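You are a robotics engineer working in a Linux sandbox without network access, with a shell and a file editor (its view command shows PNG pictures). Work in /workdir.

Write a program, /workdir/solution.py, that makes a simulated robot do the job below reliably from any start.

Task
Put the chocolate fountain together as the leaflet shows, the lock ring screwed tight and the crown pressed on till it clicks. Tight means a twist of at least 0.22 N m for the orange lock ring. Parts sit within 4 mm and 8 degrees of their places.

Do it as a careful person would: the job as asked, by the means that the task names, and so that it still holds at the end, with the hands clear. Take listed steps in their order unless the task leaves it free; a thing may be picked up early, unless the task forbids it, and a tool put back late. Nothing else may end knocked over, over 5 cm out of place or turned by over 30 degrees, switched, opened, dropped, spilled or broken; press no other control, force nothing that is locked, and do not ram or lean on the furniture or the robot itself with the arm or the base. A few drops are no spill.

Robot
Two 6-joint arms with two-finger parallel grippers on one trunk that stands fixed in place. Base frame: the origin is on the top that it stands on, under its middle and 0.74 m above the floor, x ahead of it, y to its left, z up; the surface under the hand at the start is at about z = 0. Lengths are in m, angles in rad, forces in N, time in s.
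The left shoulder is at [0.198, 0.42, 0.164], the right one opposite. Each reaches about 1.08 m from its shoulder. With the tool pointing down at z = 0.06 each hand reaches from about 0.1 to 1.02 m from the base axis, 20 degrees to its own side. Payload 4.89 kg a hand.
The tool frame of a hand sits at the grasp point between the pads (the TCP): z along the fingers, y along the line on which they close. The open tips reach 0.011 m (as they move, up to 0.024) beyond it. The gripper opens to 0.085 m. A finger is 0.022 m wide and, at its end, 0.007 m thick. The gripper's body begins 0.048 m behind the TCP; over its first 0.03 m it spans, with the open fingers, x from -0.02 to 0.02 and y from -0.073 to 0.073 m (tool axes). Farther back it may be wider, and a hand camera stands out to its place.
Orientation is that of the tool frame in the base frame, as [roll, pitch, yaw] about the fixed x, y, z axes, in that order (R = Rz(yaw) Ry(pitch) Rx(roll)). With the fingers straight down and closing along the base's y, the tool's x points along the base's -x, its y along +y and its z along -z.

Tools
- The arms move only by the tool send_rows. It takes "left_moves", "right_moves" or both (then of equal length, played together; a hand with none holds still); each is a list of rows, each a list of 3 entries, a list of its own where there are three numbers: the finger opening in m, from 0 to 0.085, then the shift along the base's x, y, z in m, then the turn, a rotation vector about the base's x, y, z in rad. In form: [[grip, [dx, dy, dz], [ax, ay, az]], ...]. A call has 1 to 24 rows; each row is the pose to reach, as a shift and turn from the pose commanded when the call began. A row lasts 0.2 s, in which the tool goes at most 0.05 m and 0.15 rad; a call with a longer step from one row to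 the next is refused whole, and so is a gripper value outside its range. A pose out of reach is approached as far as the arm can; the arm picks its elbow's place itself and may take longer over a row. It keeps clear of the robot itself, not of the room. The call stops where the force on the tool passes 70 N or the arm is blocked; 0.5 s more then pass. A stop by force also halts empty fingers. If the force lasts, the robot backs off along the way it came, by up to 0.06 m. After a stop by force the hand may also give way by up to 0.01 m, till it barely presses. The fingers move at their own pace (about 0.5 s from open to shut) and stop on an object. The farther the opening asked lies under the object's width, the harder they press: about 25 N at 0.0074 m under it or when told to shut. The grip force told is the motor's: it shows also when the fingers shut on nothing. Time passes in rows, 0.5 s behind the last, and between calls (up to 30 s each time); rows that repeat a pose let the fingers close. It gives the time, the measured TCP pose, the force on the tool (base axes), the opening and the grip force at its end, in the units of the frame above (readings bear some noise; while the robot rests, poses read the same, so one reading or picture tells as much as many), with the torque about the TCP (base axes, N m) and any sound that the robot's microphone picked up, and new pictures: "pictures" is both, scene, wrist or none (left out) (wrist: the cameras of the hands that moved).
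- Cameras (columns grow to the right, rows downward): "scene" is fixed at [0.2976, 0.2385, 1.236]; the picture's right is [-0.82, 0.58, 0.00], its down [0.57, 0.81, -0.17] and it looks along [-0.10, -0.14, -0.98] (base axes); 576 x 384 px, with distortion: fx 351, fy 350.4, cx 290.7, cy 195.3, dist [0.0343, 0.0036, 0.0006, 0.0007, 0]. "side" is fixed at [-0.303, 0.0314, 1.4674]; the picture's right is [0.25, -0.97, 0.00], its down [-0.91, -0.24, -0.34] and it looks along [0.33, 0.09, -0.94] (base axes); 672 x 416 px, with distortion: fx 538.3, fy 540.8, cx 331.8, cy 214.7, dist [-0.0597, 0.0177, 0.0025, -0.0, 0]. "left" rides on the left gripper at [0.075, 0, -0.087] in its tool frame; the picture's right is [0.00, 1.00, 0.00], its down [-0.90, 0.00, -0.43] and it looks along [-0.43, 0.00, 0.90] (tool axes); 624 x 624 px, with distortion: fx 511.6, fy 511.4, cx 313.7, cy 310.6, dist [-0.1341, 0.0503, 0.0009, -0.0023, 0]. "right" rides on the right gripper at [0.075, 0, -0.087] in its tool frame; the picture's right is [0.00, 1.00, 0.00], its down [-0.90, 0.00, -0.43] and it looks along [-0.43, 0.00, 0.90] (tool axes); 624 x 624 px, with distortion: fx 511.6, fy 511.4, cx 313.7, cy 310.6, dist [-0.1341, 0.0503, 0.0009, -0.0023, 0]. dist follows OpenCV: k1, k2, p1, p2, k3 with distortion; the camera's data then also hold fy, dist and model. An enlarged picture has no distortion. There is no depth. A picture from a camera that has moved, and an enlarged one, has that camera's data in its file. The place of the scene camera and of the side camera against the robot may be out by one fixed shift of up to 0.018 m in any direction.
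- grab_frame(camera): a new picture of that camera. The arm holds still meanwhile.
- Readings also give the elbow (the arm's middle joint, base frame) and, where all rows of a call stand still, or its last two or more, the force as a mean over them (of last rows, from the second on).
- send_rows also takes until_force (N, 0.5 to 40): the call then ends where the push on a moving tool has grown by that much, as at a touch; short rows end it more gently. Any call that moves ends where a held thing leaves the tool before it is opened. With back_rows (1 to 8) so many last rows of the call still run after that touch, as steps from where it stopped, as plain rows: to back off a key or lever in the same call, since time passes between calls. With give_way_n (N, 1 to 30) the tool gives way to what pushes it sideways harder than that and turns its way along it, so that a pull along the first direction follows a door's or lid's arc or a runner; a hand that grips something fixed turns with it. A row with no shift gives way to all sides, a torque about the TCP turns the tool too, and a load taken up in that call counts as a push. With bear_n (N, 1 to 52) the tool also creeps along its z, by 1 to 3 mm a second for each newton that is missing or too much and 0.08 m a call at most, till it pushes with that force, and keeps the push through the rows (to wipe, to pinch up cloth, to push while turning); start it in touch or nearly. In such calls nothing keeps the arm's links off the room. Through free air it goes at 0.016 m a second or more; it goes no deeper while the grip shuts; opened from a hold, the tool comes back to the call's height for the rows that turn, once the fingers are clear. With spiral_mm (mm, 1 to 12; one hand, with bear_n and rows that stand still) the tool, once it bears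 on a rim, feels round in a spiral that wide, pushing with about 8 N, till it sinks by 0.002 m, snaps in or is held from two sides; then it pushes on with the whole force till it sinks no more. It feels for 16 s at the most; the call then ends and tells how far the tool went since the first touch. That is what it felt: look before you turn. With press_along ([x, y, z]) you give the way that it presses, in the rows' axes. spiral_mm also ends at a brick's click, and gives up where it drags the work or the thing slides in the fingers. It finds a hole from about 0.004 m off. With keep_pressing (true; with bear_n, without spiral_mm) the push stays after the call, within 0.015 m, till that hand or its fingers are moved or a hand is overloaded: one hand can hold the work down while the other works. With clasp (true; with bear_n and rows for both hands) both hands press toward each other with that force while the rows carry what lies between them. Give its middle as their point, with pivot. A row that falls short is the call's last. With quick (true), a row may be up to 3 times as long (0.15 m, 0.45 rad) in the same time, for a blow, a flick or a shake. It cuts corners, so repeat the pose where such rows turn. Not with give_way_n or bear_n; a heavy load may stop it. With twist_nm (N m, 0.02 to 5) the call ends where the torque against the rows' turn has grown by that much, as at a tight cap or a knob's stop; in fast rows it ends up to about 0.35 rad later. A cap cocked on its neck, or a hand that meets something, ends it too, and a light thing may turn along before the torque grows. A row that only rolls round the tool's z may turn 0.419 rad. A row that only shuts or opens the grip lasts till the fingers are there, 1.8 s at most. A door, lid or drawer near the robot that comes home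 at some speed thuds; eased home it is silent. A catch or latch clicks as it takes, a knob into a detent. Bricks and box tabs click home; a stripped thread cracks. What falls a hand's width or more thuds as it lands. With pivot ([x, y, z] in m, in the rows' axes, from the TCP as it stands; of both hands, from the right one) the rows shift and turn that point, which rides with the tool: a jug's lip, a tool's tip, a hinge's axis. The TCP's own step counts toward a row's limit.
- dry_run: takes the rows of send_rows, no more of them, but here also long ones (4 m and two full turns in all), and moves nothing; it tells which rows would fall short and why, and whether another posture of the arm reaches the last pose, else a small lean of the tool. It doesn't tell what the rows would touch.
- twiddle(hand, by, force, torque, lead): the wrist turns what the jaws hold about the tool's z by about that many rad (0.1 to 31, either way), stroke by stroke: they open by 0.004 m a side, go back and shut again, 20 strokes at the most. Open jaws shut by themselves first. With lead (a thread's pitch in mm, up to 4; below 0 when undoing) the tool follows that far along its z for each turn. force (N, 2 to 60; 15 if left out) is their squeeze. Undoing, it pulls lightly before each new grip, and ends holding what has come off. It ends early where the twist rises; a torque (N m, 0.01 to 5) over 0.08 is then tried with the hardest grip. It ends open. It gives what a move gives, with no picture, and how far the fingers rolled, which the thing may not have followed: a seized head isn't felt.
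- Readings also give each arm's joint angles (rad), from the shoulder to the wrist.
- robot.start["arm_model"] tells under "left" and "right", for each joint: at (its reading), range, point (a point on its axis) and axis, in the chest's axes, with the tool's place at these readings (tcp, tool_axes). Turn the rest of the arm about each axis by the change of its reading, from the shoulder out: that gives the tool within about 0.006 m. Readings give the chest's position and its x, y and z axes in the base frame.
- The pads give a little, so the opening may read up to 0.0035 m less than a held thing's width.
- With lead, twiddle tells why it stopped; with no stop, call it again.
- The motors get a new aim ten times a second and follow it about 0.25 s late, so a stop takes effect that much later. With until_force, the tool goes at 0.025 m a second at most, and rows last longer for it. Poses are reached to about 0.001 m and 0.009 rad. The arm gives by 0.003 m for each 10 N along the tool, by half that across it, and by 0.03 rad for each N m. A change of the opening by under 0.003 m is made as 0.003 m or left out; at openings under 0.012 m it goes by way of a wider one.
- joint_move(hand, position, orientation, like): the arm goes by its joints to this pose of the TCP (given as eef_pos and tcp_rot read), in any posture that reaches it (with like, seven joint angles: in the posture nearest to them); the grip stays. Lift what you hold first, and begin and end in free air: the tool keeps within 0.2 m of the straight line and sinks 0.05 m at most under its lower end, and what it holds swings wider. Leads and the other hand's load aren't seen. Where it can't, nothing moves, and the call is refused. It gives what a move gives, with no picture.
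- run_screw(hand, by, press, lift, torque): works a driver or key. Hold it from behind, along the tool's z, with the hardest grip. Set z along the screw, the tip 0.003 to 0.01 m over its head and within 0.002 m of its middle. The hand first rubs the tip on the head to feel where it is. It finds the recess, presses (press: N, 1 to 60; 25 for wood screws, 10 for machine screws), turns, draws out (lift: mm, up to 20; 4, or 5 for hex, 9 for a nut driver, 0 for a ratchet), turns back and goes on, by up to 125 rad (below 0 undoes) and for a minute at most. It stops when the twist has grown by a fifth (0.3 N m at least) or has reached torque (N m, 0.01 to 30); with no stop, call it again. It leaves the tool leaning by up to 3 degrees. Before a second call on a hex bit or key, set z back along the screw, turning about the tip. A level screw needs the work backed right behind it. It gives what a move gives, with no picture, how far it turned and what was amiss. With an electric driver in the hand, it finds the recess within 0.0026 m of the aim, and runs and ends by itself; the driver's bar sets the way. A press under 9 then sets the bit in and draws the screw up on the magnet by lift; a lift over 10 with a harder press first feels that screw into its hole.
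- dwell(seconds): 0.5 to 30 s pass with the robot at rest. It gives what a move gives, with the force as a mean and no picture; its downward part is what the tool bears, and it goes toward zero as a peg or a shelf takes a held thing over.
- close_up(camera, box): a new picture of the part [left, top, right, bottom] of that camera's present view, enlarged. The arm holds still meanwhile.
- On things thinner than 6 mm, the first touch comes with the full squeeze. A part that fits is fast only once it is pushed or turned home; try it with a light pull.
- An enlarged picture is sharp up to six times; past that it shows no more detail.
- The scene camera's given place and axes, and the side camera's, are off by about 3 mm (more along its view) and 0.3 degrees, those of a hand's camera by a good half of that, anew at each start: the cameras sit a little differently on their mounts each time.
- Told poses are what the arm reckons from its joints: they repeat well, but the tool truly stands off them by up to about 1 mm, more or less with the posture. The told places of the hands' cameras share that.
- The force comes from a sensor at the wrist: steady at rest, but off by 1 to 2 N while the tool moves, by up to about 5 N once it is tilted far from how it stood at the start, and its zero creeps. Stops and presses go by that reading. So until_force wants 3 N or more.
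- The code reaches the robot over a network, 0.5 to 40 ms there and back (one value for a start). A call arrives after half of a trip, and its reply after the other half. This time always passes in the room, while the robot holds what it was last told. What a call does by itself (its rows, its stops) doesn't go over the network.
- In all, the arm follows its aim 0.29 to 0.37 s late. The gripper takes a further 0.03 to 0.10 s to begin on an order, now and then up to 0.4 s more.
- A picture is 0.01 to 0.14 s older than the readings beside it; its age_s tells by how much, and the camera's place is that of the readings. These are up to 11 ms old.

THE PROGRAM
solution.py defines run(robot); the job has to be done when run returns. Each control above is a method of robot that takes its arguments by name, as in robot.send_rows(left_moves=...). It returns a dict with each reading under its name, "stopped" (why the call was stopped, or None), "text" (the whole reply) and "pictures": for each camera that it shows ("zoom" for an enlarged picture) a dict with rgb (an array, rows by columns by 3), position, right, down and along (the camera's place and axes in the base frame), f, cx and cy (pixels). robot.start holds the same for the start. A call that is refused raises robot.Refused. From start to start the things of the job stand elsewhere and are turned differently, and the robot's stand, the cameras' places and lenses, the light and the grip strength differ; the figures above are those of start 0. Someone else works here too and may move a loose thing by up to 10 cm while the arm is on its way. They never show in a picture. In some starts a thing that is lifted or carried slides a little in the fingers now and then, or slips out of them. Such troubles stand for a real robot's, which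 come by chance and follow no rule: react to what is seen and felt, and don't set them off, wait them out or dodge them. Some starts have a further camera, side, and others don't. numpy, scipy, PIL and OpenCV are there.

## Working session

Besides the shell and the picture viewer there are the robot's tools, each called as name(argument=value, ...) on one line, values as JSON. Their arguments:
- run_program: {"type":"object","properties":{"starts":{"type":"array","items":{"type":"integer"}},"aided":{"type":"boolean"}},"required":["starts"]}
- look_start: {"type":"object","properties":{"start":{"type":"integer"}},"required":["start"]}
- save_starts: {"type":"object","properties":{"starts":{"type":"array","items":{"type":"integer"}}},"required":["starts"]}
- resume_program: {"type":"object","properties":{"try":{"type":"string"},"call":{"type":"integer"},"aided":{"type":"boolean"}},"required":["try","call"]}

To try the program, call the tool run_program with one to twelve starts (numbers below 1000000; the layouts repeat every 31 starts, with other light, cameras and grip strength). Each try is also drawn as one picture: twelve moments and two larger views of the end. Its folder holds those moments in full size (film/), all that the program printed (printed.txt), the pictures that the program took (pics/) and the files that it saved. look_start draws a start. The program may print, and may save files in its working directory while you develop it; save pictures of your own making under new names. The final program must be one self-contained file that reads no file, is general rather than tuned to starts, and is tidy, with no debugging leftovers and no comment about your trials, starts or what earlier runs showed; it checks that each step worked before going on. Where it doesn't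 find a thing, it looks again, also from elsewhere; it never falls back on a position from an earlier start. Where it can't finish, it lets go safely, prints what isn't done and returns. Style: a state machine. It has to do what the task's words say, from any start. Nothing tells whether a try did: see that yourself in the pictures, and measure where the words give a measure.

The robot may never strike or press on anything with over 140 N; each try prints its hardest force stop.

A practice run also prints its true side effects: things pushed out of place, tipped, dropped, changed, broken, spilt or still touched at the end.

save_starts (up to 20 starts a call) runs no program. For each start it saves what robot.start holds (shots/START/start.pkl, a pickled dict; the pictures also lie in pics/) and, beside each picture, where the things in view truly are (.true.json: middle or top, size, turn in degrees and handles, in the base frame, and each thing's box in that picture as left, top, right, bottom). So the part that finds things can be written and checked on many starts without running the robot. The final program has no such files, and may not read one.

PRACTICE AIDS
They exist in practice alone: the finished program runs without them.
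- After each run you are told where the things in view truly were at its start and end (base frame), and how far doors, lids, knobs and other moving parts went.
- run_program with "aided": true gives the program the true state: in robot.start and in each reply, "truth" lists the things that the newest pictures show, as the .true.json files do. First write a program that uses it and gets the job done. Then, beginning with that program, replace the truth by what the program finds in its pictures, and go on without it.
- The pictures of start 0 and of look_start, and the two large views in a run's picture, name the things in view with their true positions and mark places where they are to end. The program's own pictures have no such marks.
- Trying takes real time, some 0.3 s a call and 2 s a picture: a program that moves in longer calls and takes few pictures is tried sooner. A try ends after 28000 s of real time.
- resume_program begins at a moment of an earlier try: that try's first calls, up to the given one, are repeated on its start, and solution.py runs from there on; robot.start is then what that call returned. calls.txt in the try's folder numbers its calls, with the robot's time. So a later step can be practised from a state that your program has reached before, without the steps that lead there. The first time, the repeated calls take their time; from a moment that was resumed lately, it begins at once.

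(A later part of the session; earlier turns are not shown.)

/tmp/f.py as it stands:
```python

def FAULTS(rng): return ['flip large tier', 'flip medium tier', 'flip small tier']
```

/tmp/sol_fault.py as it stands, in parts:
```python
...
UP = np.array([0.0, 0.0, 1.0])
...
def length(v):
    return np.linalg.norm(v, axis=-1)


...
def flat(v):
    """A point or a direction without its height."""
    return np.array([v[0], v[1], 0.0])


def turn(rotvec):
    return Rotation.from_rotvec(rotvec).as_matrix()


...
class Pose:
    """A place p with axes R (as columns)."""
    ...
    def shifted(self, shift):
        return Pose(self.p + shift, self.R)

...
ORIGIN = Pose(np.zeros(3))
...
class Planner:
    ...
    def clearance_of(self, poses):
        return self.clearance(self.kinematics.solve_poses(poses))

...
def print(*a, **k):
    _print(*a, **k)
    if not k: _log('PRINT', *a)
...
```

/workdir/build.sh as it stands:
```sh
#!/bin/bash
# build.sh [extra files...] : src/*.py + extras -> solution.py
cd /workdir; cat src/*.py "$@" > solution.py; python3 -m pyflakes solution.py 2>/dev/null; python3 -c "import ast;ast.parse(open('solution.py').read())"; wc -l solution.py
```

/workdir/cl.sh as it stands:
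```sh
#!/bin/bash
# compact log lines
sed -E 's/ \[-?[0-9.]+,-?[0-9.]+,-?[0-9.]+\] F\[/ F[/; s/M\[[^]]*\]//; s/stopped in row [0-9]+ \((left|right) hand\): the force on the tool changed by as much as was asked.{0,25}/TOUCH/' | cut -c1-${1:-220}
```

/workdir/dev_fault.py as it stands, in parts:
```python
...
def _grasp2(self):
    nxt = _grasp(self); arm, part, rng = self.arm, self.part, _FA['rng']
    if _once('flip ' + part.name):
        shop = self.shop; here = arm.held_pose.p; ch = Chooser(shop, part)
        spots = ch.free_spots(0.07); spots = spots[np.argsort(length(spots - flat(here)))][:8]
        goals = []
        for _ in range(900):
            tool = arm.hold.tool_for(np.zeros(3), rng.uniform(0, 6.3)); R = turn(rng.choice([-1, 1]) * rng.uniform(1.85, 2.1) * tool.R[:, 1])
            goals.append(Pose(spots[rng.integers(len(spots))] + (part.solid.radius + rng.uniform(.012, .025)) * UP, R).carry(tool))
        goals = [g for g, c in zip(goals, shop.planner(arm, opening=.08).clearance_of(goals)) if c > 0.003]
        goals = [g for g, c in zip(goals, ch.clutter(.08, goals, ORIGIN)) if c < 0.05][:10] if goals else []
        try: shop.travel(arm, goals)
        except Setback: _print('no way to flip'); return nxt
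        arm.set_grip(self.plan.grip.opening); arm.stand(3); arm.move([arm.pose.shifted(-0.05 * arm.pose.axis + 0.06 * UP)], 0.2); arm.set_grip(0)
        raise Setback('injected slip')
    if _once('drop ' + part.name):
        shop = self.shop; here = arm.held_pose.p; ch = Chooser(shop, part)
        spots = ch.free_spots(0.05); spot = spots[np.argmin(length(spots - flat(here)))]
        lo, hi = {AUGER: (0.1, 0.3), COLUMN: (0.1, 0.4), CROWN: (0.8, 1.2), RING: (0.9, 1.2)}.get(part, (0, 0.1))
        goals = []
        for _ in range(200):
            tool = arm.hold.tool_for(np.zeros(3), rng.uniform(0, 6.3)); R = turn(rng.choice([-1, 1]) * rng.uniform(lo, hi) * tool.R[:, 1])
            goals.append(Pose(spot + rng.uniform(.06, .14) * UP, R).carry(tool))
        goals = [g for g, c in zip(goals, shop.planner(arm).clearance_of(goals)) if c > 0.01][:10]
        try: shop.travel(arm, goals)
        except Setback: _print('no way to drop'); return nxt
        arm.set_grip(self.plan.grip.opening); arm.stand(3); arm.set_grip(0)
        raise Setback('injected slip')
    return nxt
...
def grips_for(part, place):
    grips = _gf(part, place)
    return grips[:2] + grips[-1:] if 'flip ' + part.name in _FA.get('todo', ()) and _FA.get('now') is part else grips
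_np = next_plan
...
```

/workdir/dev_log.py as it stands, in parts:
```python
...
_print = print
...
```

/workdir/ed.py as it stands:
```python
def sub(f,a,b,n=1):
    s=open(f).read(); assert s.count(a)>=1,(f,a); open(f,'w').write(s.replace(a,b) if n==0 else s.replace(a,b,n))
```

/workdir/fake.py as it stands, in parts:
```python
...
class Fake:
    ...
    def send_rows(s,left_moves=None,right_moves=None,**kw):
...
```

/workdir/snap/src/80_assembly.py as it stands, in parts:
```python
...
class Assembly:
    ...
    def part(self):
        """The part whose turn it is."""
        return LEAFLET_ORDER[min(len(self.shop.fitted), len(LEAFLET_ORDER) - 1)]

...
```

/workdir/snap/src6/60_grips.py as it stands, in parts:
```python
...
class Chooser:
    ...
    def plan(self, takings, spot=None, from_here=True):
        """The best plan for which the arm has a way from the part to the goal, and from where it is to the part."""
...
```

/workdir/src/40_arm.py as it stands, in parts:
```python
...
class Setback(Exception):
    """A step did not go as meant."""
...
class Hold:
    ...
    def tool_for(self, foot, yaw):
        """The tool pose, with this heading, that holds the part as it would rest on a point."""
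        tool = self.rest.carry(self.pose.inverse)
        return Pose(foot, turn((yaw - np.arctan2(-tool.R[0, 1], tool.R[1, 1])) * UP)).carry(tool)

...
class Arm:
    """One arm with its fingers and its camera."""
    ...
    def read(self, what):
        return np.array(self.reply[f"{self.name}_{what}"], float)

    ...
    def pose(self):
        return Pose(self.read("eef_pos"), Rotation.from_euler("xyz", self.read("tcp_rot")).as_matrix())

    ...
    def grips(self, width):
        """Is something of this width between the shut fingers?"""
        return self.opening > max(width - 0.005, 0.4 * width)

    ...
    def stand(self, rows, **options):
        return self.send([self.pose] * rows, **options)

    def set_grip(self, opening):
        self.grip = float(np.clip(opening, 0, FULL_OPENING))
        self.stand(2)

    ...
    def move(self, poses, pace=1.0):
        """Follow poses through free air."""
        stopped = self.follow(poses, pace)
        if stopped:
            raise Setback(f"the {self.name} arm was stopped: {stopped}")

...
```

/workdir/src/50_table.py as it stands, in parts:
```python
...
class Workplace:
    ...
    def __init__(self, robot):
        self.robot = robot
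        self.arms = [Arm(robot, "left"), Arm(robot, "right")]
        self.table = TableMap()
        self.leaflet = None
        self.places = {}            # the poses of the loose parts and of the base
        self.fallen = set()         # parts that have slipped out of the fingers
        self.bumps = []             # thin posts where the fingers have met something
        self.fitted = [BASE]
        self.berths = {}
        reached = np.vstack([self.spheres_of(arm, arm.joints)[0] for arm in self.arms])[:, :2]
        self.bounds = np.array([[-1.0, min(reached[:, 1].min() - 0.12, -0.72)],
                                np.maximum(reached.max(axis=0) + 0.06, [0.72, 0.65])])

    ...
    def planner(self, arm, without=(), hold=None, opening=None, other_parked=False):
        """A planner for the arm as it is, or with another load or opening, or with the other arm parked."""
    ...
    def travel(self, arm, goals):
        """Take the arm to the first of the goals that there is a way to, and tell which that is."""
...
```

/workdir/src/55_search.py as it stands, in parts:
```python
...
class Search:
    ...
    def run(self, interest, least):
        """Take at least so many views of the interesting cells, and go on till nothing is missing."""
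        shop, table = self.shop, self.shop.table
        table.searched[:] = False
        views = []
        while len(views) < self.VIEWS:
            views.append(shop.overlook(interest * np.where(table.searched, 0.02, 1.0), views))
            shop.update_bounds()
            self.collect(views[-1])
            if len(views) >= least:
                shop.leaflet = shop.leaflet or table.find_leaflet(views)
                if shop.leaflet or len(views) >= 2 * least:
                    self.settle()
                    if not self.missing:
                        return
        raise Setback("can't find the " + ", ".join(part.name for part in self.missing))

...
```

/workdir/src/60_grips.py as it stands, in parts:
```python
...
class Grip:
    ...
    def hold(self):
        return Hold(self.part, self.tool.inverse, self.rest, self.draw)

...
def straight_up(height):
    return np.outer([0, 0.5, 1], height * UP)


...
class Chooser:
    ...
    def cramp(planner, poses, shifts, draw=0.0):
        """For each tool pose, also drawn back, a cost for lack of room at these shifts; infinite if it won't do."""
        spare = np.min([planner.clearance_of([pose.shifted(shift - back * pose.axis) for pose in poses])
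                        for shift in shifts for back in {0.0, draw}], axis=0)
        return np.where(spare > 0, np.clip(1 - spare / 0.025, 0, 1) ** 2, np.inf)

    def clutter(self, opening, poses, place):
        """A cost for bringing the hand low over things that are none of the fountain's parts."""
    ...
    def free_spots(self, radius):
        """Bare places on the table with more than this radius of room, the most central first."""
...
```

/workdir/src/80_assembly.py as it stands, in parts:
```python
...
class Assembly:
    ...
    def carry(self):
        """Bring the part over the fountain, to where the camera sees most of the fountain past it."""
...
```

```bash
cd /workdir; awk '/== grasp large/{f=1} f' runs/046_start13/log.txt | head -60 | ./cl.sh 260; P=runs/046_start13/pics; ls $P | grep png | sed -n '/^13/,$p' | head -12 | tr '\n' ' '
```

```text
== grasp large tier t=379.7 call=125 cpu=70 
  126 t=381.4  l2 [0,[0.0,0.0,0.0]]  -> [237.3,-100.4,47.8] F[0.9,1.5,-2.9]  w0.0452 g39.6  
  127 t=383.4  l7 [0,[0.0,0.0,35.0]]  -> [237.0,-100.2,82.9] F[0.5,1.9,-4.2]  w0.0452 g38.6  
  128 t=385.0  l5 [0,[0.3,-0.2,49.9]]  -> [237.2,-100.8,132.5] F[-0.4,2.1,-4.5]  w0.0452 g39.5  
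  129 t=388.5  l13 [0,[55.3,-58.5,197.7]]  -> [292.5,-159.4,330.1] F[0.5,0.1,-3.2]  w0.0452 g39.9  
  130 t=391.7  l13 [0,[113.5,61.9,-248.0]]  -> [406.8,-97.0,82.2] F[3.0,-1.1,-4.7]  w0.0452 g39.7  
  131 t=393.0  l2 [70,[0.0,0.0,0.0]]  -> [406.8,-97.0,82.3] F[2.9,-0.8,-3.5]  w0.0695 g0.3  
  132 t=394.2  l3 [70,[0.0,0.0,0.0]]  -> [406.8,-97.0,82.2] F[3.1,-1.0,-3.5]  w0.0695 g0.1  
  133 t=396.2  l13 [70,[6.0,-47.0,75.9]]  -> [408.3,-118.7,118.4] F[2.5,-0.3,-5.2]  w0.0695 g0.1  {'left hand out of reach, approached as far as the arm can': 'row 7 (row 7: joint 3 at its end (1 is at the shoulder); short by 0.007 m and 0.0 rad)', 'the left f
   !! 133 {'left hand out of reach, approached as far as the arm can': 'row 7 (row 7: joint 3 at its end (1 is at the shoulder); short by 0.007 m and 0.0 rad)', 'the left forearm leant on something, up to 11 N': ''} [0.956, 1.408, 0.0, 0.017, 0.222, 2.032, 2.9
  134 t=397.5  l3 [70,[0.2,8.0,-14.1]]  -> [409.4,-109.6,103.7] F[2.1,-0.6,-4.4]  w0.0695 g0.0  {'the left forearm leant on something, up to 6 N': ''}
   !! 134 {'the left forearm leant on something, up to 6 N': ''} [0.949, 1.29, 0.0, 0.302, 0.384, 2.039, 2.972]
PRINT large tier: the left arm fell short of its aim
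== recover large tier t=397.5 call=134 cpu=70 
  135 t=398.7  l3 [70,[0.0,0.0,12.3]]  -> [409.4,-110.1,116.4] F[2.8,-0.6,-4.1]  w0.0695 g0.0  
== carry large tier t=398.7 call=135 cpu=70 
  136 t=402.4  l14 [70,[-45.0,91.9,213.7]]  -> [364.5,-18.4,329.9] F[0.9,0.2,-2.7]  w0.0695 g0.2  
  137 t=405.9  l14 [70,[-59.3,140.7,-48.1]]  -> [304.4,122.7,281.4] F[0.2,0.5,-1.6]  w0.0695 g0.1  
== align large tier t=405.9 call=137 cpu=70 
  138 t=406.7  l1 [70,[0.0,0.0,0.0]] {'pictures': 'wrist'} -> [304.4,122.5,281.5] F[0.1,0.4,-1.5]  w0.0695 g0.2  
   fit#38 measure_hold large tier e=0.06 c=0.39 d=0.37 p=[299.  128.  233.7] moved=[ 0. -0.  0.] lean=0.2 true_err [-118.1  181.1  233.7] tilt 180
   fit#39 match_fountain fountain e=0.73 c=0.44 d=0.31 p=[300.  127.7  -0. ] moved=[ 0.4 -0.2 -0. ] lean=0.0 true_err [-0.  -0.3 -0. ] tilt 0
== insert large tier t=406.7 call=138 cpu=71 
  139 t=408.9  l4 [70,[1.2,-0.5,-11.7]]  -> [306.1,122.1,270.1] F[-0.3,0.6,-3.1]  w0.0695 g0.1  
  140 t=412.9  l17 [70,[-0.3,-0.0,-57.0]] {'until_force': 5} -> [306.1,121.8,213.3] F[0.5,1.1,-2.4]  w0.0695 g0.0  
  141 t=417.0  l17 [70,[-0.5,0.2,-57.2]] {'until_force': 5} -> [305.1,122.4,155.8] F[0.8,-0.1,-2.7]  w0.0695 g0.1  
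  142 t=419.0  l7 [70,[0.5,-0.4,-5.9]] {'until_force': 4} -> [305.6,121.5,149.9] F[1.2,0.4,-2.5]  w0.0695 g0.1  
  143 t=420.0  l2 [70,[0.0,0.0,0.0]]  -> [305.6,121.5,149.9] F[1.1,0.3,-2.6]  w0.0695 g0.1  
  144 t=422.5  l9 [70,[0.0,0.0,114.1]]  -> [305.3,121.5,264.3] F[1.2,0.2,-2.5]  w0.0695 g0.1  
== inspect large tier t=422.5 call=144 cpu=71 
  145 t=426.2  l15 [70,[-79.8,5.3,9.1]]  -> [225.8,126.9,272.7] F[1.7,-2.3,0.0]  w0.0695 g0.0  
  146 t=427.0  l1 [70,[0.0,0.0,0.0]] {'pictures': 'wrist'} -> [225.8,126.9,272.6] F[1.7,-2.2,0.4]  w0.0695 g0.0  
   fit#40 match_fountain fountain e=0.65 c=0.58 d=0.23 p=[299.4 127.5  -0.2] moved=[-0.6 -0.2 -0.2] lean=0.0 true_err [-0.6 -0.5 -0.2] tilt 0
   fit#41 measure_fitted large tier e=0.29 c=0.06 d=0.43 p=[298.7 126.8 200.7] moved=[-1.3 -0.8 97.4] lean=0.6 true_err [-118.1  179.8  200.7] tilt 180
  147 t=432.2  l18 [70,[73.3,75.2,0.8]]  -> [299.7,202.4,274.2] F[-0.4,0.8,-2.5]  w0.0695 g0.1  
  148 t=433.0  l1 [70,[0.0,0.0,0.0]] {'pictures': 'wrist'} -> [299.6,202.5,274.0] F[-0.4,0.7,-2.6]  w0.0695 g0.2  
   fit#42 match_fountain fountain e=0.69 c=0.66 d=0.23 p=[300.3 127.9   0.2] moved=[0.9 0.4 0.2] lean=0.0 true_err [ 0.3 -0.1  0.2] tilt 0
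   fit#43 measure_fitted large tier e=0.20 c=0.07 d=0.56 p=[300.5 127.9 107.4] moved=[1.1 0.4 4.1] lean=0.1 true_err [-116.6  180.8  107.4] tilt 180
  149 t=437.8  l17 [70,[-10.9,-28.0,8.2]]  -> [288.3,173.8,282.3] F[0.0,1.0,-1.7]  w0.0695 g0.1  
  150 t=441.8  l17 [70,[12.6,-120.6,-8.9]]  -> [300.9,53.0,273.6] F[1.0,-1.7,-1.7]  w0.0695 g0.1  
  151 t=442.7  l1 [70,[0.0,0.0,0.0]] {'pictures': 'wrist'} -> [300.8,53.2,273.6] F[0.8,-1.6,-1.5]  w0.0695 g0.0  
   fit#44 match_fountain fountain e=0.68 c=0.87 d=0.22 p=[300.  127.6  -0.3] moved=[-0.3 -0.3 -0.3] lean=0.0 true_err [ 0.  -0.4 -0.3] tilt 0
   fit#45 measure_fitted large tier e=0.20 c=0.18 d=0.58 p=[300.  127.6 106.6] moved=[-0.3 -0.3  3.3] lean=0.1 true_err [-117.   180.5  106.6] tilt 180
PRINT large tier: it is not on the fountain
== search large tier t=442.7 call=151 cpu=74 
  152 t=447.7  l14 [70,[174.3,33.0,174.3]]  -> [474.9,86.2,447.4] F[0.4,-0.8,-0.5]  w0.0695 g0.0  
  153 t=448.5  l1 [70,[0.0,0.0,0.0]] {'pictures': 'wrist'} -> [475.5,87.0,447.6] F[0.4,-0.4,-0.1]  w0.0695 g0.1  
  154 t=452.2  l12 [70,[-27.2,-180.0,-203.3]]  -> [447.6,-93.4,243.6] F[0.5,-0.3,-0.6]  w0.0695 g0.0  
  155 t=453.0  l1 [70,[0.0,0.0,0.0]] {'pictures': 'wrist'} -> [447.6,-93.4,243.9] F[0.3,-0.5,-0.4]  w0.0695 g0.0  
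   fit#46 locate_resting large tier e=0.43 c=0.28 d=0.33 p=[421.8 -61.6  -0. ] moved=[ -0.9 -11.   -0. ] lean=0.0 true_err [ 4.8 -8.6 -0. ] tilt 180
  156 t=457.5  r15 [85,[-307.4,307.7,41.5]]  -> [175.2,-245.0,449.5] F[-0.5,-0.3,0.6]  w0.0851 g0.1  
  157 t=458.3  r1 [85,[0.0,0.0,0.0]] {'pictures': 'wrist'} -> [175.2,-244.8,449.5] F[0.0,-0.5,0.4]  w0.0851 g0.1  
  158 t=464.1  l20 [70,[-85.6,457.7,213.0]]  -> [362.9,364.3,456.4] F[-0.1,-0.6,-1.4]  w0.0695 g0.1  
  159 t=465.0  l1 [70,[0.0,0.0,0.0]] {'pictures': 'wrist'} -> [363.1,364.3,456.5] F[0.1,-0.9,-1.5]  w0.0695 g0.1  
  160 t=469.9  r16 [85,[36.6,278.8,8.9]]  -> [212.0,33.9,458.1] F[0.2,-0.3,-0.5]  w0.0851 g0.1  
  161 t=470.7  r1 [85,[0.0,0.0,0.0]] {'pictures': 'wrist'} -> [212.1,33.6,458.4] F[0.2,-0.4,-0.6]  w0.0851 g0.0  
  162 t=474.4  l9 [70,[37.8,-149.7,0.4]]  -> [400.3,214.2,457.2] F[0.2,0.3,-1.0]  w0.0695 g0.1  
  163 t=475.2  l1 [70,[0.0,0.0,0.0]] {'pictures': 'wrist'} -> [400.2,214.5,457.2] F[0.5,0.4,-1.3]  w0.0695 g0.0  
  164 t=478.8  r9 [85,[38.5,-149.0,0.1]]  -> [250.4,-115.3,458.5] F[0.4,-0.3,-0.4]  w0.0851 g0.1  
  165 t=479.6  r1 [85,[0.0,0.0,0.0]] {'pictures': 'wrist'} -> [250.5,-115.4,458.4] F[-0.1,-0.2,-0.6]  w0.0851 g0.1  
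130_left.png 135_left.png 147_left.png 149_left.png 152_left.png 166_left.png 175_left.png 177_left.png 181_left.png 183_left.png 185_left.png 187_right.png 
```

View /workdir/runs/046_start13/film.png

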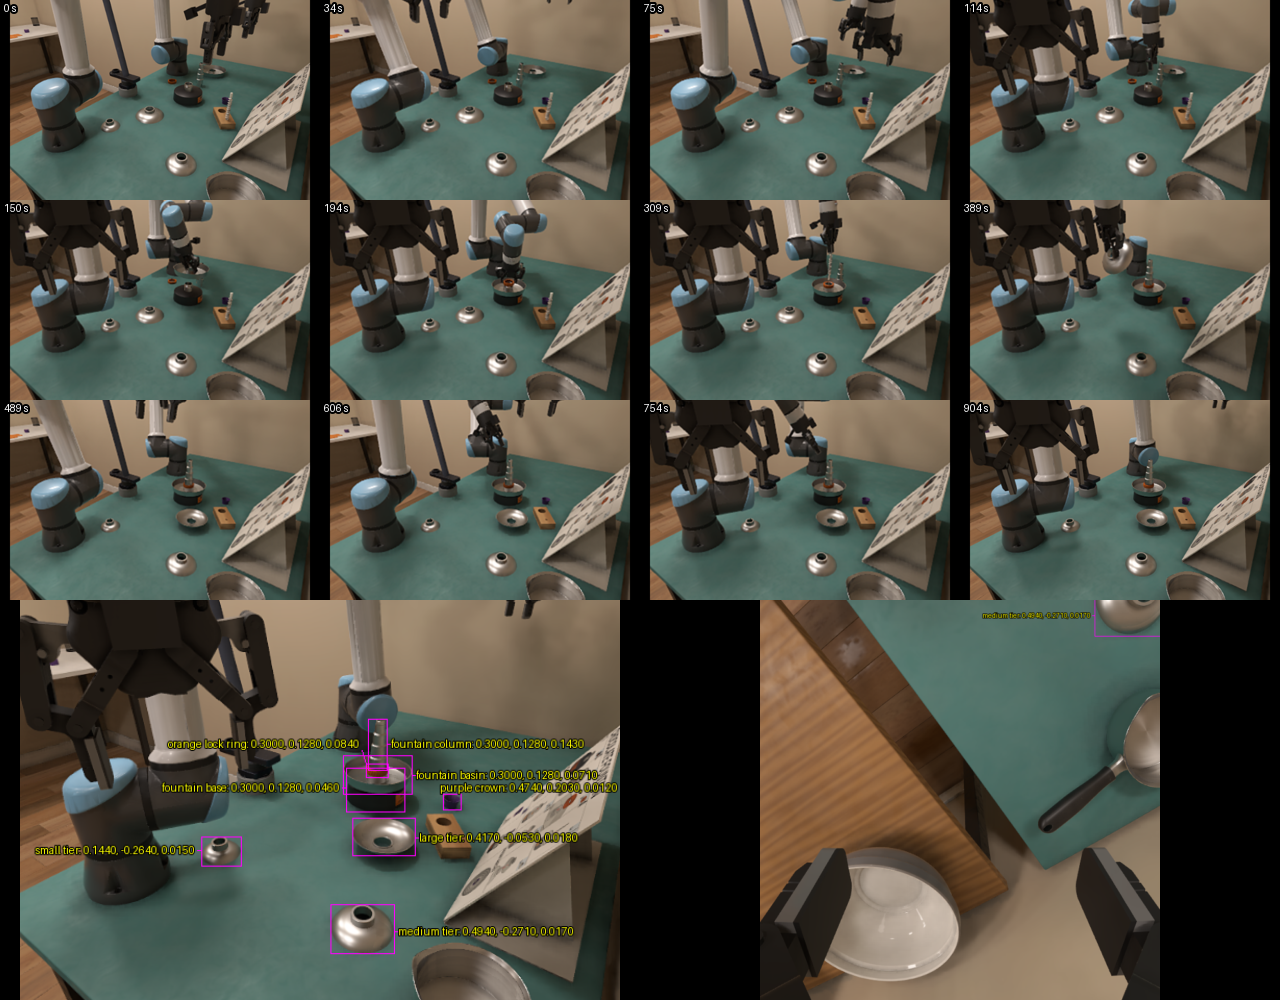

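```bash
cd /workdir; cat > /tmp/e3.py <<'EOF'
from ed import sub
sub('src/55_search.py','''        raise Setback("can't find the "''','''        shop.fallen.update(self.missing)
        raise Setback("can't find the "''')
sub('src/50_table.py','''# parts that have slipped out of the fingers''','''# parts that have slipped out of the fingers, or may have tumbled unseen''')
f='dev_fault.py'
s=open(f).read();a=s.index("        spots = ch.free_spots(0.07)");b=s.index("        raise Setback('injected slip')")
s=s[:a]+'''        spots = ch.free_spots(0.07); spots = spots[np.argsort(length(spots - flat(here)))][:40]
        goals = []
        for _ in range(3000):
            tool = arm.hold.tool_for(np.zeros(3), rng.uniform(0, 6.3)); R = turn(rng.choice([-1, 1]) * rng.uniform(1.85, 2.05) * tool.R[:, 1])
            goals.append(Pose(spots[rng.integers(len(spots))] + (part.solid.radius + rng.uniform(.012, .025)) * UP, R).carry(tool))
        pl = shop.planner(arm, opening=.08); goals = [g for g, c in zip(goals, pl.clearance_of(goals)) if c > 0.001]; n = [len(goals)]
        goals = [g for g, c in zip(goals, ch.cramp(pl, goals, straight_up(.07), .05)) if c < 9] if goals else []; n.append(len(goals))
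        goals = [g for g, c in zip(goals, ch.clutter(.08, goals, ORIGIN)) if c < 0.05] if goals else []; n.append(len(goals))
        try: shop.travel(arm, goals[:25])
        except Setback: _print('no way to flip', n, len(spots), np.degrees(arm.pose.lean)); return nxt
        arm.set_grip(self.plan.grip.opening); arm.stand(3); arm.move([arm.pose.shifted(-0.05 * arm.pose.axis + 0.06 * UP)], 0.2); arm.set_grip(0)
'''+s[b:]
s=s.replace("grips[:2] + grips[-1:] if","grips[:2] if")
open(f,'w').write(s)
EOF
PYTHONPATH=. python3 /tmp/e3.py; grep "== approach.*tier" runs/046_start0/log.txt; ./build.sh dev_log.py dev_fault.py /tmp/f.py
```

```text
== approach large tier t=426.7 call=150 cpu=62 left tilt -37 gap 0.012 at [ 0.23  -0.032  0.048] spot None
== approach large tier t=458.2 call=164 cpu=65 left tilt -37 gap 0.012 at [ 0.23  -0.038  0.048] spot None
== approach medium tier t=499.0 call=182 cpu=68 left tilt -37 gap 0.012 at [ 0.406 -0.203  0.046] spot None
== approach small tier t=567.9 call=209 cpu=72 right tilt -37 gap 0.012 at [ 0.143 -0.242  0.043] spot None
2512 solution.py
```

run_program(starts=[13,0], aided=true)

```text
start 13: the program ran to its end; ended at 673 s after 247 calls; force stops 0; side effects: none; picture: runs/047_start13/film.png
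truly, at the start (base frame, m): fountain base middle [0.3, 0.128, 0.046], turned 105.0 degrees; fountain basin middle [0.264, 0.531, 0.016], turned -9.0 degrees; white auger middle [0.54, 0.023, 0.082], turned -53.0 degrees; fountain column middle [0.279, 0.306, 0.071], turned -85.0 degrees; large tier middle [0.229, -0.103, 0.018], turned 96.0 degrees; medium tier middle [0.494, -0.271, 0.017], turned -127.0 degrees; small tier middle [0.144, -0.264, 0.015], turned 99.0 degrees; orange lock ring middle [0.122, 0.259, 0.007], turned 116.0 degrees; purple crown middle [0.474, 0.203, 0.012], turned 154.0 degrees; drying block middle [0.519, 0.052, 0.015], turned -53.0 degrees; leaflet middle [0.698, 0.025, 0.133], turned -90.0 degrees; milk pan middle [0.68, -0.41, 0.049], turned -90.0 degrees
truly, at the end (base frame, m): fountain base middle [0.299, 0.128, 0.046], turned 105.0 degrees; fountain basin middle [0.3, 0.128, 0.071], turned -84.0 degrees; white auger middle [0.3, 0.128, 0.134], turned -53.0 degrees; fountain column middle [0.299, 0.127, 0.143], turned -114.0 degrees; large tier middle [0.299, 0.127, 0.121], turned 26.0 degrees; medium tier middle [0.299, 0.127, 0.155], turned -82.0 degrees; small tier middle [0.299, 0.127, 0.184], turned 40.0 degrees; orange lock ring middle [0.299, 0.128, 0.084], turned 109.0 degrees; purple crown middle [0.299, 0.127, 0.216], turned 153.0 degrees
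['flip large tier', 'flip medium tier', 'flip small tier']
basin: fitted, -0.2 mm from its seat, leaning by 0.2 degrees
lock ring: screwed tight with 0.39 N m, -1.0 mm from its seat, leaning by 0.6 degrees
auger: fitted, -0.4 mm from its seat, leaning by 0.2 degrees
column: fitted, -0.5 mm from its seat, leaning by 0.0 degrees
INJECT flip large tier call 122
large tier: injected slip
large tier: it is not where it was
large tier: fitted, +0.4 mm from its seat, leaning by 0.6 degrees
INJECT flip medium tier call 200
no way to flip [0, 0, 0] 40 143.2729097407937
medium tier: fitted, +0.8 mm from its seat, leaning by 0.9 degrees
INJECT flip small tier call 217
no way to flip [0, 0, 0] 40 142.81494330912955
small tier: fitted, +0.9 mm from its seat, leaning by 1.0 degrees
crown: clicked home, +0.9 mm from its seat, leaning by 0.2 degrees
The fountain is put together.

start 0: the program ran to its end; ended at 802 s after 304 calls; force stops 0; side effects: none; picture: runs/047_start0/film.png
truly, at the start (base frame, m): fountain base middle [0.235, 0.164, 0.046], turned -180.0 degrees; fountain basin middle [0.268, 0.378, 0.016], turned 175.0 degrees; white auger middle [0.413, 0.008, 0.082], turned -92.0 degrees; fountain column middle [0.028, -0.128, 0.071], turned -30.0 degrees; large tier middle [0.229, -0.026, 0.018], turned -128.0 degrees; medium tier middle [0.409, -0.196, 0.017], turned 70.0 degrees; small tier middle [0.137, -0.248, 0.015], turned 88.0 degrees; orange lock ring middle [0.087, 0.572, 0.007], turned 134.0 degrees; purple crown middle [0.339, 0.544, 0.012], turned -138.0 degrees; leaflet middle [0.636, 0.15, 0.133], turned -86.0 degrees; drying block middle [0.415, 0.044, 0.015], turned -92.0 degrees
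truly, at the end (base frame, m): fountain base middle [0.235, 0.165, 0.046], turned 178.0 degrees; fountain basin middle [0.235, 0.164, 0.071], turned 113.0 degrees; white auger middle [0.235, 0.164, 0.134], turned -92.0 degrees; fountain column middle [0.235, 0.164, 0.143], turned -65.0 degrees; large tier middle [0.235, 0.164, 0.121], turned 175.0 degrees; medium tier middle [0.235, 0.164, 0.154], turned 71.0 degrees; small tier middle [0.235, 0.164, 0.184], turned 29.0 degrees; orange lock ring middle [0.235, 0.165, 0.084], turned -14.0 degrees; purple crown middle [0.235, 0.164, 0.216], turned 148.0 degrees; milk pan middle [0.63, -0.41, 0.049], turned -90.0 degrees
['flip large tier', 'flip medium tier', 'flip small tier']
basin: fitted, +0.4 mm from its seat, leaning by 0.2 degrees
lock ring: it holds a twist of only 0.03 N m
lock ring: screwed tight with 0.41 N m, -0.0 mm from its seat, leaning by 0.9 degrees
auger: fitted, +0.6 mm from its seat, leaning by 6.9 degrees
column: the right arm was stopped: stopped in row 7 (right hand): the held thing left the tool; the commanded pose is now the measured one
column: fitted, -0.2 mm from its seat, leaning by 0.1 degrees
INJECT flip large tier call 186
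large tier: injected slip
large tier: it is not where it was
large tier: fitted, +0.8 mm from its seat, leaning by 0.7 degrees
INJECT flip medium tier call 256
no way to flip [0, 0, 0] 40 143.21609609424857
medium tier: fitted, +0.7 mm from its seat, leaning by 0.6 degrees
INJECT flip small tier call 273
no way to flip [0, 0, 0] 40 142.98683004850915
small tier: fitted, +0.9 mm from its seat, leaning by 0.6 degrees
crown: clicked home, +0.5 mm from its seat, leaning by 0.2 degrees
The fountain is put together.
```

```bash
cd /workdir; awk '/injected slip/{f=1} f' runs/047_start13/log.txt | awk '/== insert/{exit} 1' | ./cl.sh 200; awk '/injected slip/{f=1} f' runs/047_start0/log.txt | awk '/== insert/{exit} 1' | grep -v "^  [0-9]" | ./cl.sh 200
```

```text
PRINT large tier: injected slip
== recover large tier t=384.0 call=128 cpu=58 
  129 t=385.5  l2 [70,[0.0,0.0,0.0]]  -> [380.5,349.0,154.7] F[1.8,2.8,-5.1]  w0.0695 g0.1  
  130 t=387.5  l7 [70,[0.0,0.0,85.0]]  -> [380.7,348.7,240.3] F[1.1,2.2,-5.6]  w0.0695 g0.0  
== search large tier t=387.5 call=130 cpu=58 
  131 t=392.1  l16 [70,[94.6,-97.5,207.7]]  -> [475.1,251.1,448.5] F[-0.5,-0.8,-1.7]  w0.0695 g0.0  
  132 t=392.9  l1 [70,[0.0,0.0,0.0]] {'pictures': 'wrist'} -> [475.0,251.0,448.4] F[-0.3,-0.4,-1.5]  w0.0695 g0.1  
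  133 t=397.1  l14 [70,[-114.1,146.9,-200.4]]  -> [361.6,398.4,247.4] F[-0.4,0.2,-0.7]  w0.0695 g0.1  
  134 t=397.9  l1 [70,[0.0,0.0,0.0]] {'pictures': 'wrist'} -> [361.6,398.3,247.5] F[-0.3,0.3,-0.9]  w0.0695 g0.0  
   fit#36 locate_resting large tier e=0.87 c=0.96 d=0.27 p=[311.8 398.5  36.2] moved=[0.6 1.7 0.2] lean=180.0 true_err [ 0.8 -0.5  0.2] tilt 180
   fit#37 locate_resting large tier e=0.36 c=0.30 d=0.33 p=[320.3 398.5  -0. ] moved=[ 9.1  1.7 -0. ] lean=0.0 true_err [ 9.3 -0.5 -0. ] tilt 180
   fit#38 locate_resting large tier e=0.87 c=0.96 d=0.27 p=[311.8 398.5  36.2] moved=[0.6 1.7 0.2] lean=180.0 true_err [ 0.8 -0.5  0.2] tilt 180
   places {'medium tier': [494, -272, 0], 'small tier': [144, -266, 0], 'base': [299, 127, 0], 'crown': [473, 203, 0], 'large tier': [312, 399, 36]} leaflet (array([0.6 , 0.02, 0.  ]), array([ 1.  , -
== choose large tier t=397.9 call=134 cpu=60 
  135 t=403.7  l14 [70,[50.2,89.6,161.6]]  -> [411.0,487.8,409.2] F[0.0,-0.5,-1.3]  w0.0695 g0.0  
  136 t=407.1  l14 [70,[23.4,169.9,-0.6]]  -> [434.9,657.5,408.9] F[0.4,-0.5,-0.7]  w0.0695 g0.0  
  137 t=411.6  r19 [85,[44.2,374.9,8.4]]  -> [527.5,-177.2,417.0] F[-0.7,-0.2,-0.1]  w0.0851 g0.0  
  138 t=416.1  r19 [85,[-228.5,305.2,-104.8]]  -> [299.2,127.8,312.4] F[-1.1,0.1,-0.7]  w0.0851 g0.1  
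  139 t=416.9  r1 [85,[0.0,0.0,0.0]] {'pictures': 'wrist'} -> [299.3,127.6,312.5] F[-1.1,-0.1,-0.6]  w0.0851 g0.1  
   fit#39 match_fountain fountain e=0.81 c=0.82 d=0.32 p=[301.4 126.5   2.2] moved=[ 2.  -0.9  2.2] lean=0.0 true_err [ 2.4 -1.5  2.2] tilt 0
  140 t=420.4  r13 [85,[-2.5,5.4,86.0]]  -> [297.2,132.8,398.5] F[-0.4,-0.1,-0.5]  w0.0851 g0.0  
  141 t=421.2  r1 [85,[0.0,0.0,0.0]] {'pictures': 'wrist'} -> [297.3,132.8,398.4] F[-0.7,-0.1,-0.4]  w0.0851 g0.0  
   fit#40 match_fountain fountain e=0.84 c=0.85 d=0.60 p=[299.9 125.6   2.3] moved=[ 0.6 -1.8  2.3] lean=0.0 true_err [ 0.9 -2.4  2.3] tilt 0
  142 t=425.6  r17 [85,[2.7,-5.7,-86.2]]  -> [299.6,127.7,311.7] F[0.0,0.3,0.9]  w0.0851 g0.0  
  143 t=426.4  r1 [85,[0.0,0.0,0.0]] {'pictures': 'wrist'} -> [299.5,127.7,311.9] F[-0.2,0.7,0.9]  w0.0851 g0.1  
   fit#41 match_fountain fountain e=0.88 c=0.92 d=0.30 p=[297.  127.5   1.6] moved=[-2.4  0.1  1.6] lean=0.0 true_err [-2.  -0.5  1.6] tilt 0
  144 t=431.1  r19 [85,[0.9,-6.3,86.6]]  -> [300.0,121.5,399.0] F[0.0,0.2,0.0]  w0.0851 g0.1  
  145 t=431.9  r1 [85,[0.0,0.0,0.0]] {'pictures': 'wrist'} -> [300.1,121.5,399.0] F[-0.1,0.3,-0.2]  w0.0851 g0.1  
   fit#42 match_fountain fountain e=0.87 c=0.83 d=0.56 p=[299.8 129.8   2.5] moved=[0.5 2.4 2.5] lean=0.0 true_err [0.8 1.8 2.5] tilt 0
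   calibrated right [-1.01  0.59  2.38] [-1.3  0.3  0.1] [ 73.8  -0.4 -85.3] base [299.4 127.6   0. ]
== approach large tier t=431.9 call=145 cpu=63 right tilt -137 gap 0.012 at [0.361 0.349 0.041] spot [ 0.45 -0.05  0.  ]
  146 t=436.0  r15 [27,[36.7,164.2,-2.9]]  -> [336.9,285.2,395.8] F[-1.9,-0.8,-0.4]  w0.0274 g0.0  
  147 t=439.6  r15 [27,[24.5,63.8,-270.1]]  -> [361.3,349.3,125.8] F[-1.9,0.2,-0.3]  w0.0274 g0.1  
  148 t=440.4  r1 [27,[0.0,0.0,0.0]] {'pictures': 'wrist'} -> [361.2,349.3,125.9] F[-2.3,0.2,0.1]  w0.0274 g0.1  
   fit#43 locate_resting large tier e=0.78 c=0.94 d=0.23 p=[310.8 398.6  36.5] moved=[-1.1  0.1  0.3] lean=180.0 true_err [-0.2 -0.4  0.5] tilt 180
== reach large tier t=440.4 call=148 cpu=63 
  149 t=442.4  r6 [27,[14.7,-15.7,-61.6]]  -> [376.7,333.0,64.0] F[-2.1,-0.4,0.6]  w0.0274 g0.1  
  150 t=444.8  r9 [27,[-16.4,16.1,-23.0]] {'until_force': 5} -> [360.0,349.0,41.2] F[-1.7,0.0,0.5]  w0.0274 g0.0  
  151 t=445.7  r1 [27,[0.0,0.0,0.0]] {'pictures': 'wrist'} -> [360.1,348.9,41.4] F[-1.9,-0.1,0.5]  w0.0274 g0.0  
   fit#44 locate_resting large tier e=0.61 c=0.86 d=0.17 p=[310.9 398.3  36.7] moved=[ 0.1 -0.3  0.2] lean=180.0 true_err [-0.1 -0.7  0.7] tilt 180
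== grasp large tier t=445.7 call=151 cpu=64 
  152 t=447.1  r2 [0,[0.0,0.0,0.0]]  -> [360.0,349.1,41.8] F[-2.1,0.3,2.0]  w0.003 g35.1  
  153 t=449.1  r7 [0,[0.0,0.0,35.0]]  -> [359.8,349.2,76.6] F[-2.3,-0.6,-1.2]  w0.003 g35.1  
  154 t=450.8  r5 [0,[0.2,-0.1,50.2]]  -> [359.7,349.7,126.1] F[-2.7,-0.6,-1.3]  w0.003 g34.9  
== set_down large tier t=450.8 call=154 cpu=64 
  155 t=455.5  r20 [0,[92.5,-214.8,223.1]]  -> [452.6,134.5,349.9] F[-2.4,-0.5,-0.2]  w0.003 g34.8  
  156 t=460.1  r20 [0,[-0.4,-192.7,-150.7]]  -> [451.8,-58.3,199.0] F[-2.7,-1.0,1.5]  w0.003 g35.2  
  157 t=461.0  r1 [0,[0.0,0.0,0.0]] {'pictures': 'wrist'} -> [451.8,-58.3,199.2] F[-2.7,-1.2,1.6]  w0.003 g35.1  
   fit#45 measure_hold large tier e=0.17 c=-0.14 d=0.32 p=[441.8 -19.3 141.1] moved=[ 0.4  0.3 -0. ] lean=59.3 true_err [ 1.7 -3.4 -3.7] tilt 55
  158 t=463.1  r5 [0,[0.5,0.1,-45.0]]  -> [452.7,-57.5,154.0] F[-3.0,-1.2,1.3]  w0.003 g34.9  
  159 t=465.7  r10 [0,[-0.4,-0.7,-31.8]] {'until_force': 5} -> [452.4,-59.0,122.2] F[-3.0,-1.0,2.0]  w0.003 g34.8  
  160 t=468.8  r12 [0,[-0.1,0.8,-11.0]] {'until_force': 3} -> [451.6,-57.7,111.1] F[-2.9,-1.3,1.3]  w0.003 g34.5  
  161 t=470.0  r2 [27,[0.0,0.0,0.0]]  -> [451.6,-57.7,111.1] F[-2.8,-1.5,2.2]  w0.027 g0.2  
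  162 t=473.2  r13 [27,[19.1,-65.7,15.0]]  -> [471.2,-123.6,125.5] F[-3.1,-1.0,2.1]  w0.027 g0.5  
  163 t=475.1  r6 [27,[0.0,0.0,60.0]]  -> [471.0,-123.5,186.1] F[-3.2,-1.3,2.8]  w0.027 g0.0  
== choose large tier t=475.1 call=163 cpu=64 
== approach large tier t=475.1 call=163 cpu=65 right tilt -37 gap 0.012 at [ 0.453 -0.056  0.048] spot None
  164 t=481.0  r20 [70,[-17.9,67.3,-53.2]]  -> [453.7,-56.2,133.1] F[-1.8,-0.3,0.9]  w0.0699 g0.1  
  165 t=481.8  r1 [70,[0.0,0.0,0.0]] {'pictures': 'wrist'} -> [453.6,-56.3,133.3] F[-1.8,-0.8,1.0]  w0.0699 g0.1  
   fit#46 locate_resting large tier e=0.07 c=0.01 d=0.42 p=[440.8 -43.4   0. ] moved=[-8.5  6.2  0. ] lean=0.0 true_err [-30.2  68.6   0. ] tilt 0
PRINT large tier: it is not where it was
== recover large tier t=481.8 call=165 cpu=66 
  166 t=483.1  r2 [70,[0.0,0.0,0.0]]  -> [453.6,-56.3,133.3] F[-1.8,-0.5,1.0]  w0.0699 g0.1  
  167 t=485.1  r7 [70,[0.0,0.0,85.0]]  -> [453.3,-56.5,217.6] F[-1.7,-0.1,0.5]  w0.0699 g0.0  
  168 t=489.7  r19 [70,[29.9,-496.2,191.1]]  -> [483.1,-552.9,408.7] F[0.0,-0.1,0.2]  w0.0699 g0.0  
== search large tier t=489.7 call=168 cpu=66 
  169 t=493.9  r15 [70,[-159.6,307.0,42.3]]  -> [323.3,-245.7,450.9] F[-0.6,0.4,0.5]  w0.0699 g0.0  
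  170 t=494.8  r1 [70,[0.0,0.0,0.0]] {'pictures': 'wrist'} -> [323.5,-245.7,450.9] F[-0.5,0.1,0.4]  w0.0699 g0.0  
  171 t=499.2  r14 [70,[147.4,80.8,-203.8]]  -> [471.0,-164.3,247.1] F[-0.7,0.1,1.1]  w0.0699 g0.0  
  172 t=500.1  r1 [70,[0.0,0.0,0.0]] {'pictures': 'wrist'} -> [471.0,-164.3,247.4] F[-0.5,0.1,0.7]  w0.0699 g0.1  
   fit#47 locate_resting large tier e=0.87 c=0.92 d=0.27 p=[ 470.9 -112.2    0. ] moved=[-0.4  0.4  0. ] lean=0.0 true_err [-0.1 -0.2  0. ] tilt 0
   fit#48 locate_resting large tier e=0.87 c=0.92 d=0.27 p=[ 470.9 -112.2    0. ] moved=[-0.4  0.4  0. ] lean=0.0 true_err [-0.1 -0.2  0. ] tilt 0
   fit#49 locate_resting large tier e=0.20 c=0.65 d=0.41 p=[ 473.3 -121.1   36. ] moved=[ 2.  -8.4 -0. ] lean=180.0 true_err [ 2.3 -9.1 -0. ] tilt 0
   places {'medium tier': [494, -272, 0], 'small tier': [144, -266, 0], 'base': [299, 128, 0], 'crown': [473, 203, 0], 'large tier': [471, -112, 0]} leaflet (array([0.6 , 0.02, 0.  ]), array([ 1.  , -
== choose large tier t=500.1 call=172 cpu=68 
== approach large tier t=500.1 call=172 cpu=69 right tilt -37 gap 0.012 at [ 0.476 -0.118  0.048] spot None
  173 t=505.1  r14 [70,[1.0,27.4,-4.4]]  -> [472.0,-138.0,242.4] F[-1.4,-0.6,0.8]  w0.0699 g0.1  
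  174 t=508.5  r14 [70,[4.2,20.4,-109.5]]  -> [476.5,-116.8,133.8] F[-1.6,-0.5,-0.2]  w0.0699 g0.0  
  175 t=509.3  r1 [70,[0.0,0.0,0.0]] {'pictures': 'wrist'} -> [476.5,-116.8,134.0] F[-1.6,-0.1,0.2]  w0.0699 g0.0  
   fit#50 locate_resting large tier e=0.89 c=0.87 d=0.20 p=[ 471.4 -112.4    0.2] moved=[ 0.5 -0.2  0.1] lean=0.0 true_err [ 0.4 -0.4  0.2] tilt 0
== reach large tier t=509.3 call=175 cpu=69 
  176 t=511.1  r5 [70,[0.2,-1.0,-53.9]]  -> [476.3,-118.2,79.8] F[-1.5,-0.2,-0.1]  w0.0699 g0.1  
  177 t=513.5  r9 [70,[0.4,0.4,-31.8]] {'until_force': 5} -> [476.6,-117.7,48.1] F[-1.8,0.1,0.5]  w0.0699 g0.0  
  178 t=514.3  r1 [70,[0.0,0.0,0.0]] {'pictures': 'wrist'} -> [476.6,-117.6,48.3] F[-1.6,-0.2,0.6]  w0.0699 g0.0  
   fit#51 locate_resting large tier e=0.93 c=0.94 d=0.12 p=[ 471.4 -112.2    0.4] moved=[-0.   0.3  0.2] lean=0.0 true_err [ 0.4 -0.2  0.4] tilt 0
== grasp large tier t=514.3 call=178 cpu=69 
  179 t=515.9  r2 [0,[0.0,0.0,0.0]]  -> [476.9,-118.0,48.5] F[-2.0,-0.3,3.9]  w0.046 g39.5  
  180 t=518.0  r7 [0,[0.0,0.0,35.0]]  -> [476.8,-117.0,82.5] F[-1.9,-0.5,-0.8]  w0.046 g39.5  
  181 t=519.6  r5 [0,[0.1,-1.0,51.0]]  -> [476.7,-118.2,134.3] F[-1.8,-0.6,-0.8]  w0.046 g39.4  
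== carry large tier t=519.6 call=181 cpu=69 
  182 t=523.7  r16 [0,[-169.7,243.8,147.8]]  -> [307.1,125.0,281.8] F[-1.3,-0.7,-1.9]  w0.046 g39.2  
== align large tier t=523.7 call=182 cpu=70 
  183 t=524.5  r1 [0,[0.0,0.0,0.0]] {'pictures': 'wrist'} -> [306.9,125.1,281.5] F[-1.7,-0.5,-1.9]  w0.046 g39.4  
   fit#52 measure_hold large tier e=0.91 c=0.95 d=0.18 p=[299.4 127.5 233.8] moved=[0.3 0.5 0.4] lean=0.2 true_err [0.4 0.6 0.8] tilt 0
   fit#53 match_fountain fountain e=0.67 c=0.35 d=0.31 p=[299.6 127.7  -0. ] moved=[ 0.2  0.1 -0. ] lean=0.0 true_err [ 0.6 -0.3 -0. ] tilt 0
PRINT large tier: injected slip
== recover large tier t=518.6 call=192 cpu=62 
== search large tier t=522.2 call=194 cpu=62 
   fit#49 locate_resting large tier e=0.86 c=0.96 d=0.28 p=[302.8 390.2  36.2] moved=[-0.8 -0.   0.2] lean=180.0 true_err [-0.2  0.2  0.2] tilt 180
   fit#50 locate_resting large tier e=0.50 c=0.30 d=0.31 p=[311.4 390.2  -0. ] moved=[ 7.9 -0.  -0. ] lean=0.0 true_err [ 8.4  0.2 -0. ] tilt 180
   fit#51 locate_resting large tier e=0.86 c=0.96 d=0.28 p=[302.8 390.2  36.2] moved=[-0.8 -0.   0.2] lean=180.0 true_err [-0.2  0.2  0.2] tilt 180
   places {'medium tier': [408, -195, 0], 'small tier': [137, -247, 0], 'crown': [341, 545, 0], 'base': [234, 165, 0], 'large tier': [303, 390, 36]} leaflet (array([0.54, 0.15, 0.  ]), array([0.99, 0.
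== choose large tier t=533.0 call=198 cpu=63 
== approach large tier t=542.2 call=200 cpu=66 right tilt -137 gap 0.012 at [0.352 0.341 0.041] spot [0.45 0.2  0.  ]
   fit#52 locate_resting large tier e=0.81 c=0.91 d=0.22 p=[302.8 389.8  36.4] moved=[ 0.  -0.3  0.2] lean=180.0 true_err [-0.2 -0.2  0.4] tilt 180
== reach large tier t=551.8 call=203 cpu=66 
   fit#53 locate_resting large tier e=0.57 c=0.86 d=0.17 p=[302.7 389.8  36.4] moved=[-0.1 -0.  -0. ] lean=180.0 true_err [-0.3 -0.2  0.4] tilt 180
== grasp large tier t=557.5 call=206 cpu=66 
== set_down large tier t=563.1 call=209 cpu=66 
   fit#54 measure_hold large tier e=0.14 c=-0.01 d=0.37 p=[440.8 236.5 144.3] moved=[-0.2 -0.1  0. ] lean=63.8 true_err [ 0.7 -3.9 -3.7] tilt 60
== choose large tier t=584.4 call=217 cpu=67 
== approach large tier t=594.9 call=219 cpu=68 left tilt -37 gap 0.012 at [0.455 0.195 0.048] spot None
   fit#55 locate_resting large tier e=0.31 c=0.03 d=0.27 p=[439.  187.8   0. ] moved=[-11.2 -12.4   0. ] lean=0.0 true_err [-31.   15.8   0. ] tilt 0
PRINT large tier: it is not where it was
== recover large tier t=602.6 call=222 cpu=69 
== search large tier t=611.1 call=225 cpu=69 
   fit#56 locate_resting large tier e=0.90 c=0.87 d=0.27 p=[470.6 172.2   0. ] moved=[ 0.8 -0.7  0. ] lean=0.0 true_err [0.6 0.2 0. ] tilt 0
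   fit#57 locate_resting large tier e=0.90 c=0.87 d=0.27 p=[470.6 172.2   0. ] moved=[ 0.8 -0.7  0. ] lean=0.0 true_err [0.6 0.2 0. ] tilt 0
   fit#58 locate_resting large tier e=0.32 c=0.37 d=0.36 p=[467.2 174.7  36. ] moved=[-2.6  1.8 -0. ] lean=180.0 true_err [-2.8  2.7 -0. ] tilt 0
   places {'medium tier': [408, -195, 0], 'small tier': [137, -247, 0], 'crown': [341, 545, 0], 'base': [234, 165, 0], 'large tier': [471, 172, 0]} leaflet (array([0.54, 0.15, 0.  ]), array([0.99, 0.1
== choose large tier t=621.8 call=229 cpu=71 
== approach large tier t=621.8 call=229 cpu=72 left tilt -37 gap 0.012 at [0.471 0.165 0.048] spot None
   fit#59 locate_resting large tier e=0.89 c=0.93 d=0.20 p=[470.3 172.3   0.1] moved=[-0.3  0.1  0. ] lean=0.0 true_err [0.3 0.3 0.1] tilt 0
== reach large tier t=627.8 call=231 cpu=72 
   fit#60 locate_resting large tier e=0.90 c=0.99 d=0.12 p=[470.3 171.8   0.3] moved=[-0.  -0.5  0.2] lean=0.0 true_err [ 0.3 -0.2  0.3] tilt 0
== grasp large tier t=633.1 call=234 cpu=73 
== carry large tier t=639.1 call=237 cpu=73 
== align large tier t=642.5 call=238 cpu=73 
   fit#61 measure_hold large tier e=0.92 c=0.98 d=0.17 p=[234.1 165.  234.6] moved=[-0.   0.1  0.2] lean=0.3 true_err [ 0.2 -0.1  0.6] tilt 0
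   fit#62 match_fountain fountain e=0.72 c=0.41 d=0.31 p=[235.3 164.7  -0. ] moved=[ 1.2 -0.2 -0. ] lean=0.0 true_err [ 0.3 -0.3 -0. ] tilt 0
```

```bash
cd /workdir; cat > /tmp/p.py <<'EOF'

def run(robot):
    arm = Arm(robot, 'right') if 'arm_model' in robot.start and 'right' in robot.start.get('pictures', {}) else None
    r = robot.start; h = 'right'
    R = Rotation.from_euler('xyz', r[h + '_tcp_rot']).as_matrix(); z = R[:, 2]
    def step(g, d, n):
        o = robot.send_rows(**{h + '_moves': [[g, (np.array(d) * (i + 1) / n).tolist(), [0, 0, 0]] for i in range(n)]}, pictures='both')
        t = [t for t in o['truth'] if t['name'] == 'large tier']
        print(o[h + '_eef_pos'], o[h + '_grip_width'], t and (t[0]['centre'], t[0]['tilt']))
    step(.027, [0, 0, 0], 2)
    for _ in range(4): step(.027, -.0175 * z, 3)
    for _ in range(3): step(.027, .02 * UP, 2)
EOF
./build.sh /tmp/p.py; sed -n 158,164p runs/047_start13/calls.txt
```

```text
2362 solution.py
158 463.1 s send_rows
159 465.7 s send_rows
160 468.8 s send_rows
161 470.0 s send_rows
162 473.2 s send_rows
163 475.1 s send_rows
164 481.0 s send_rows
```

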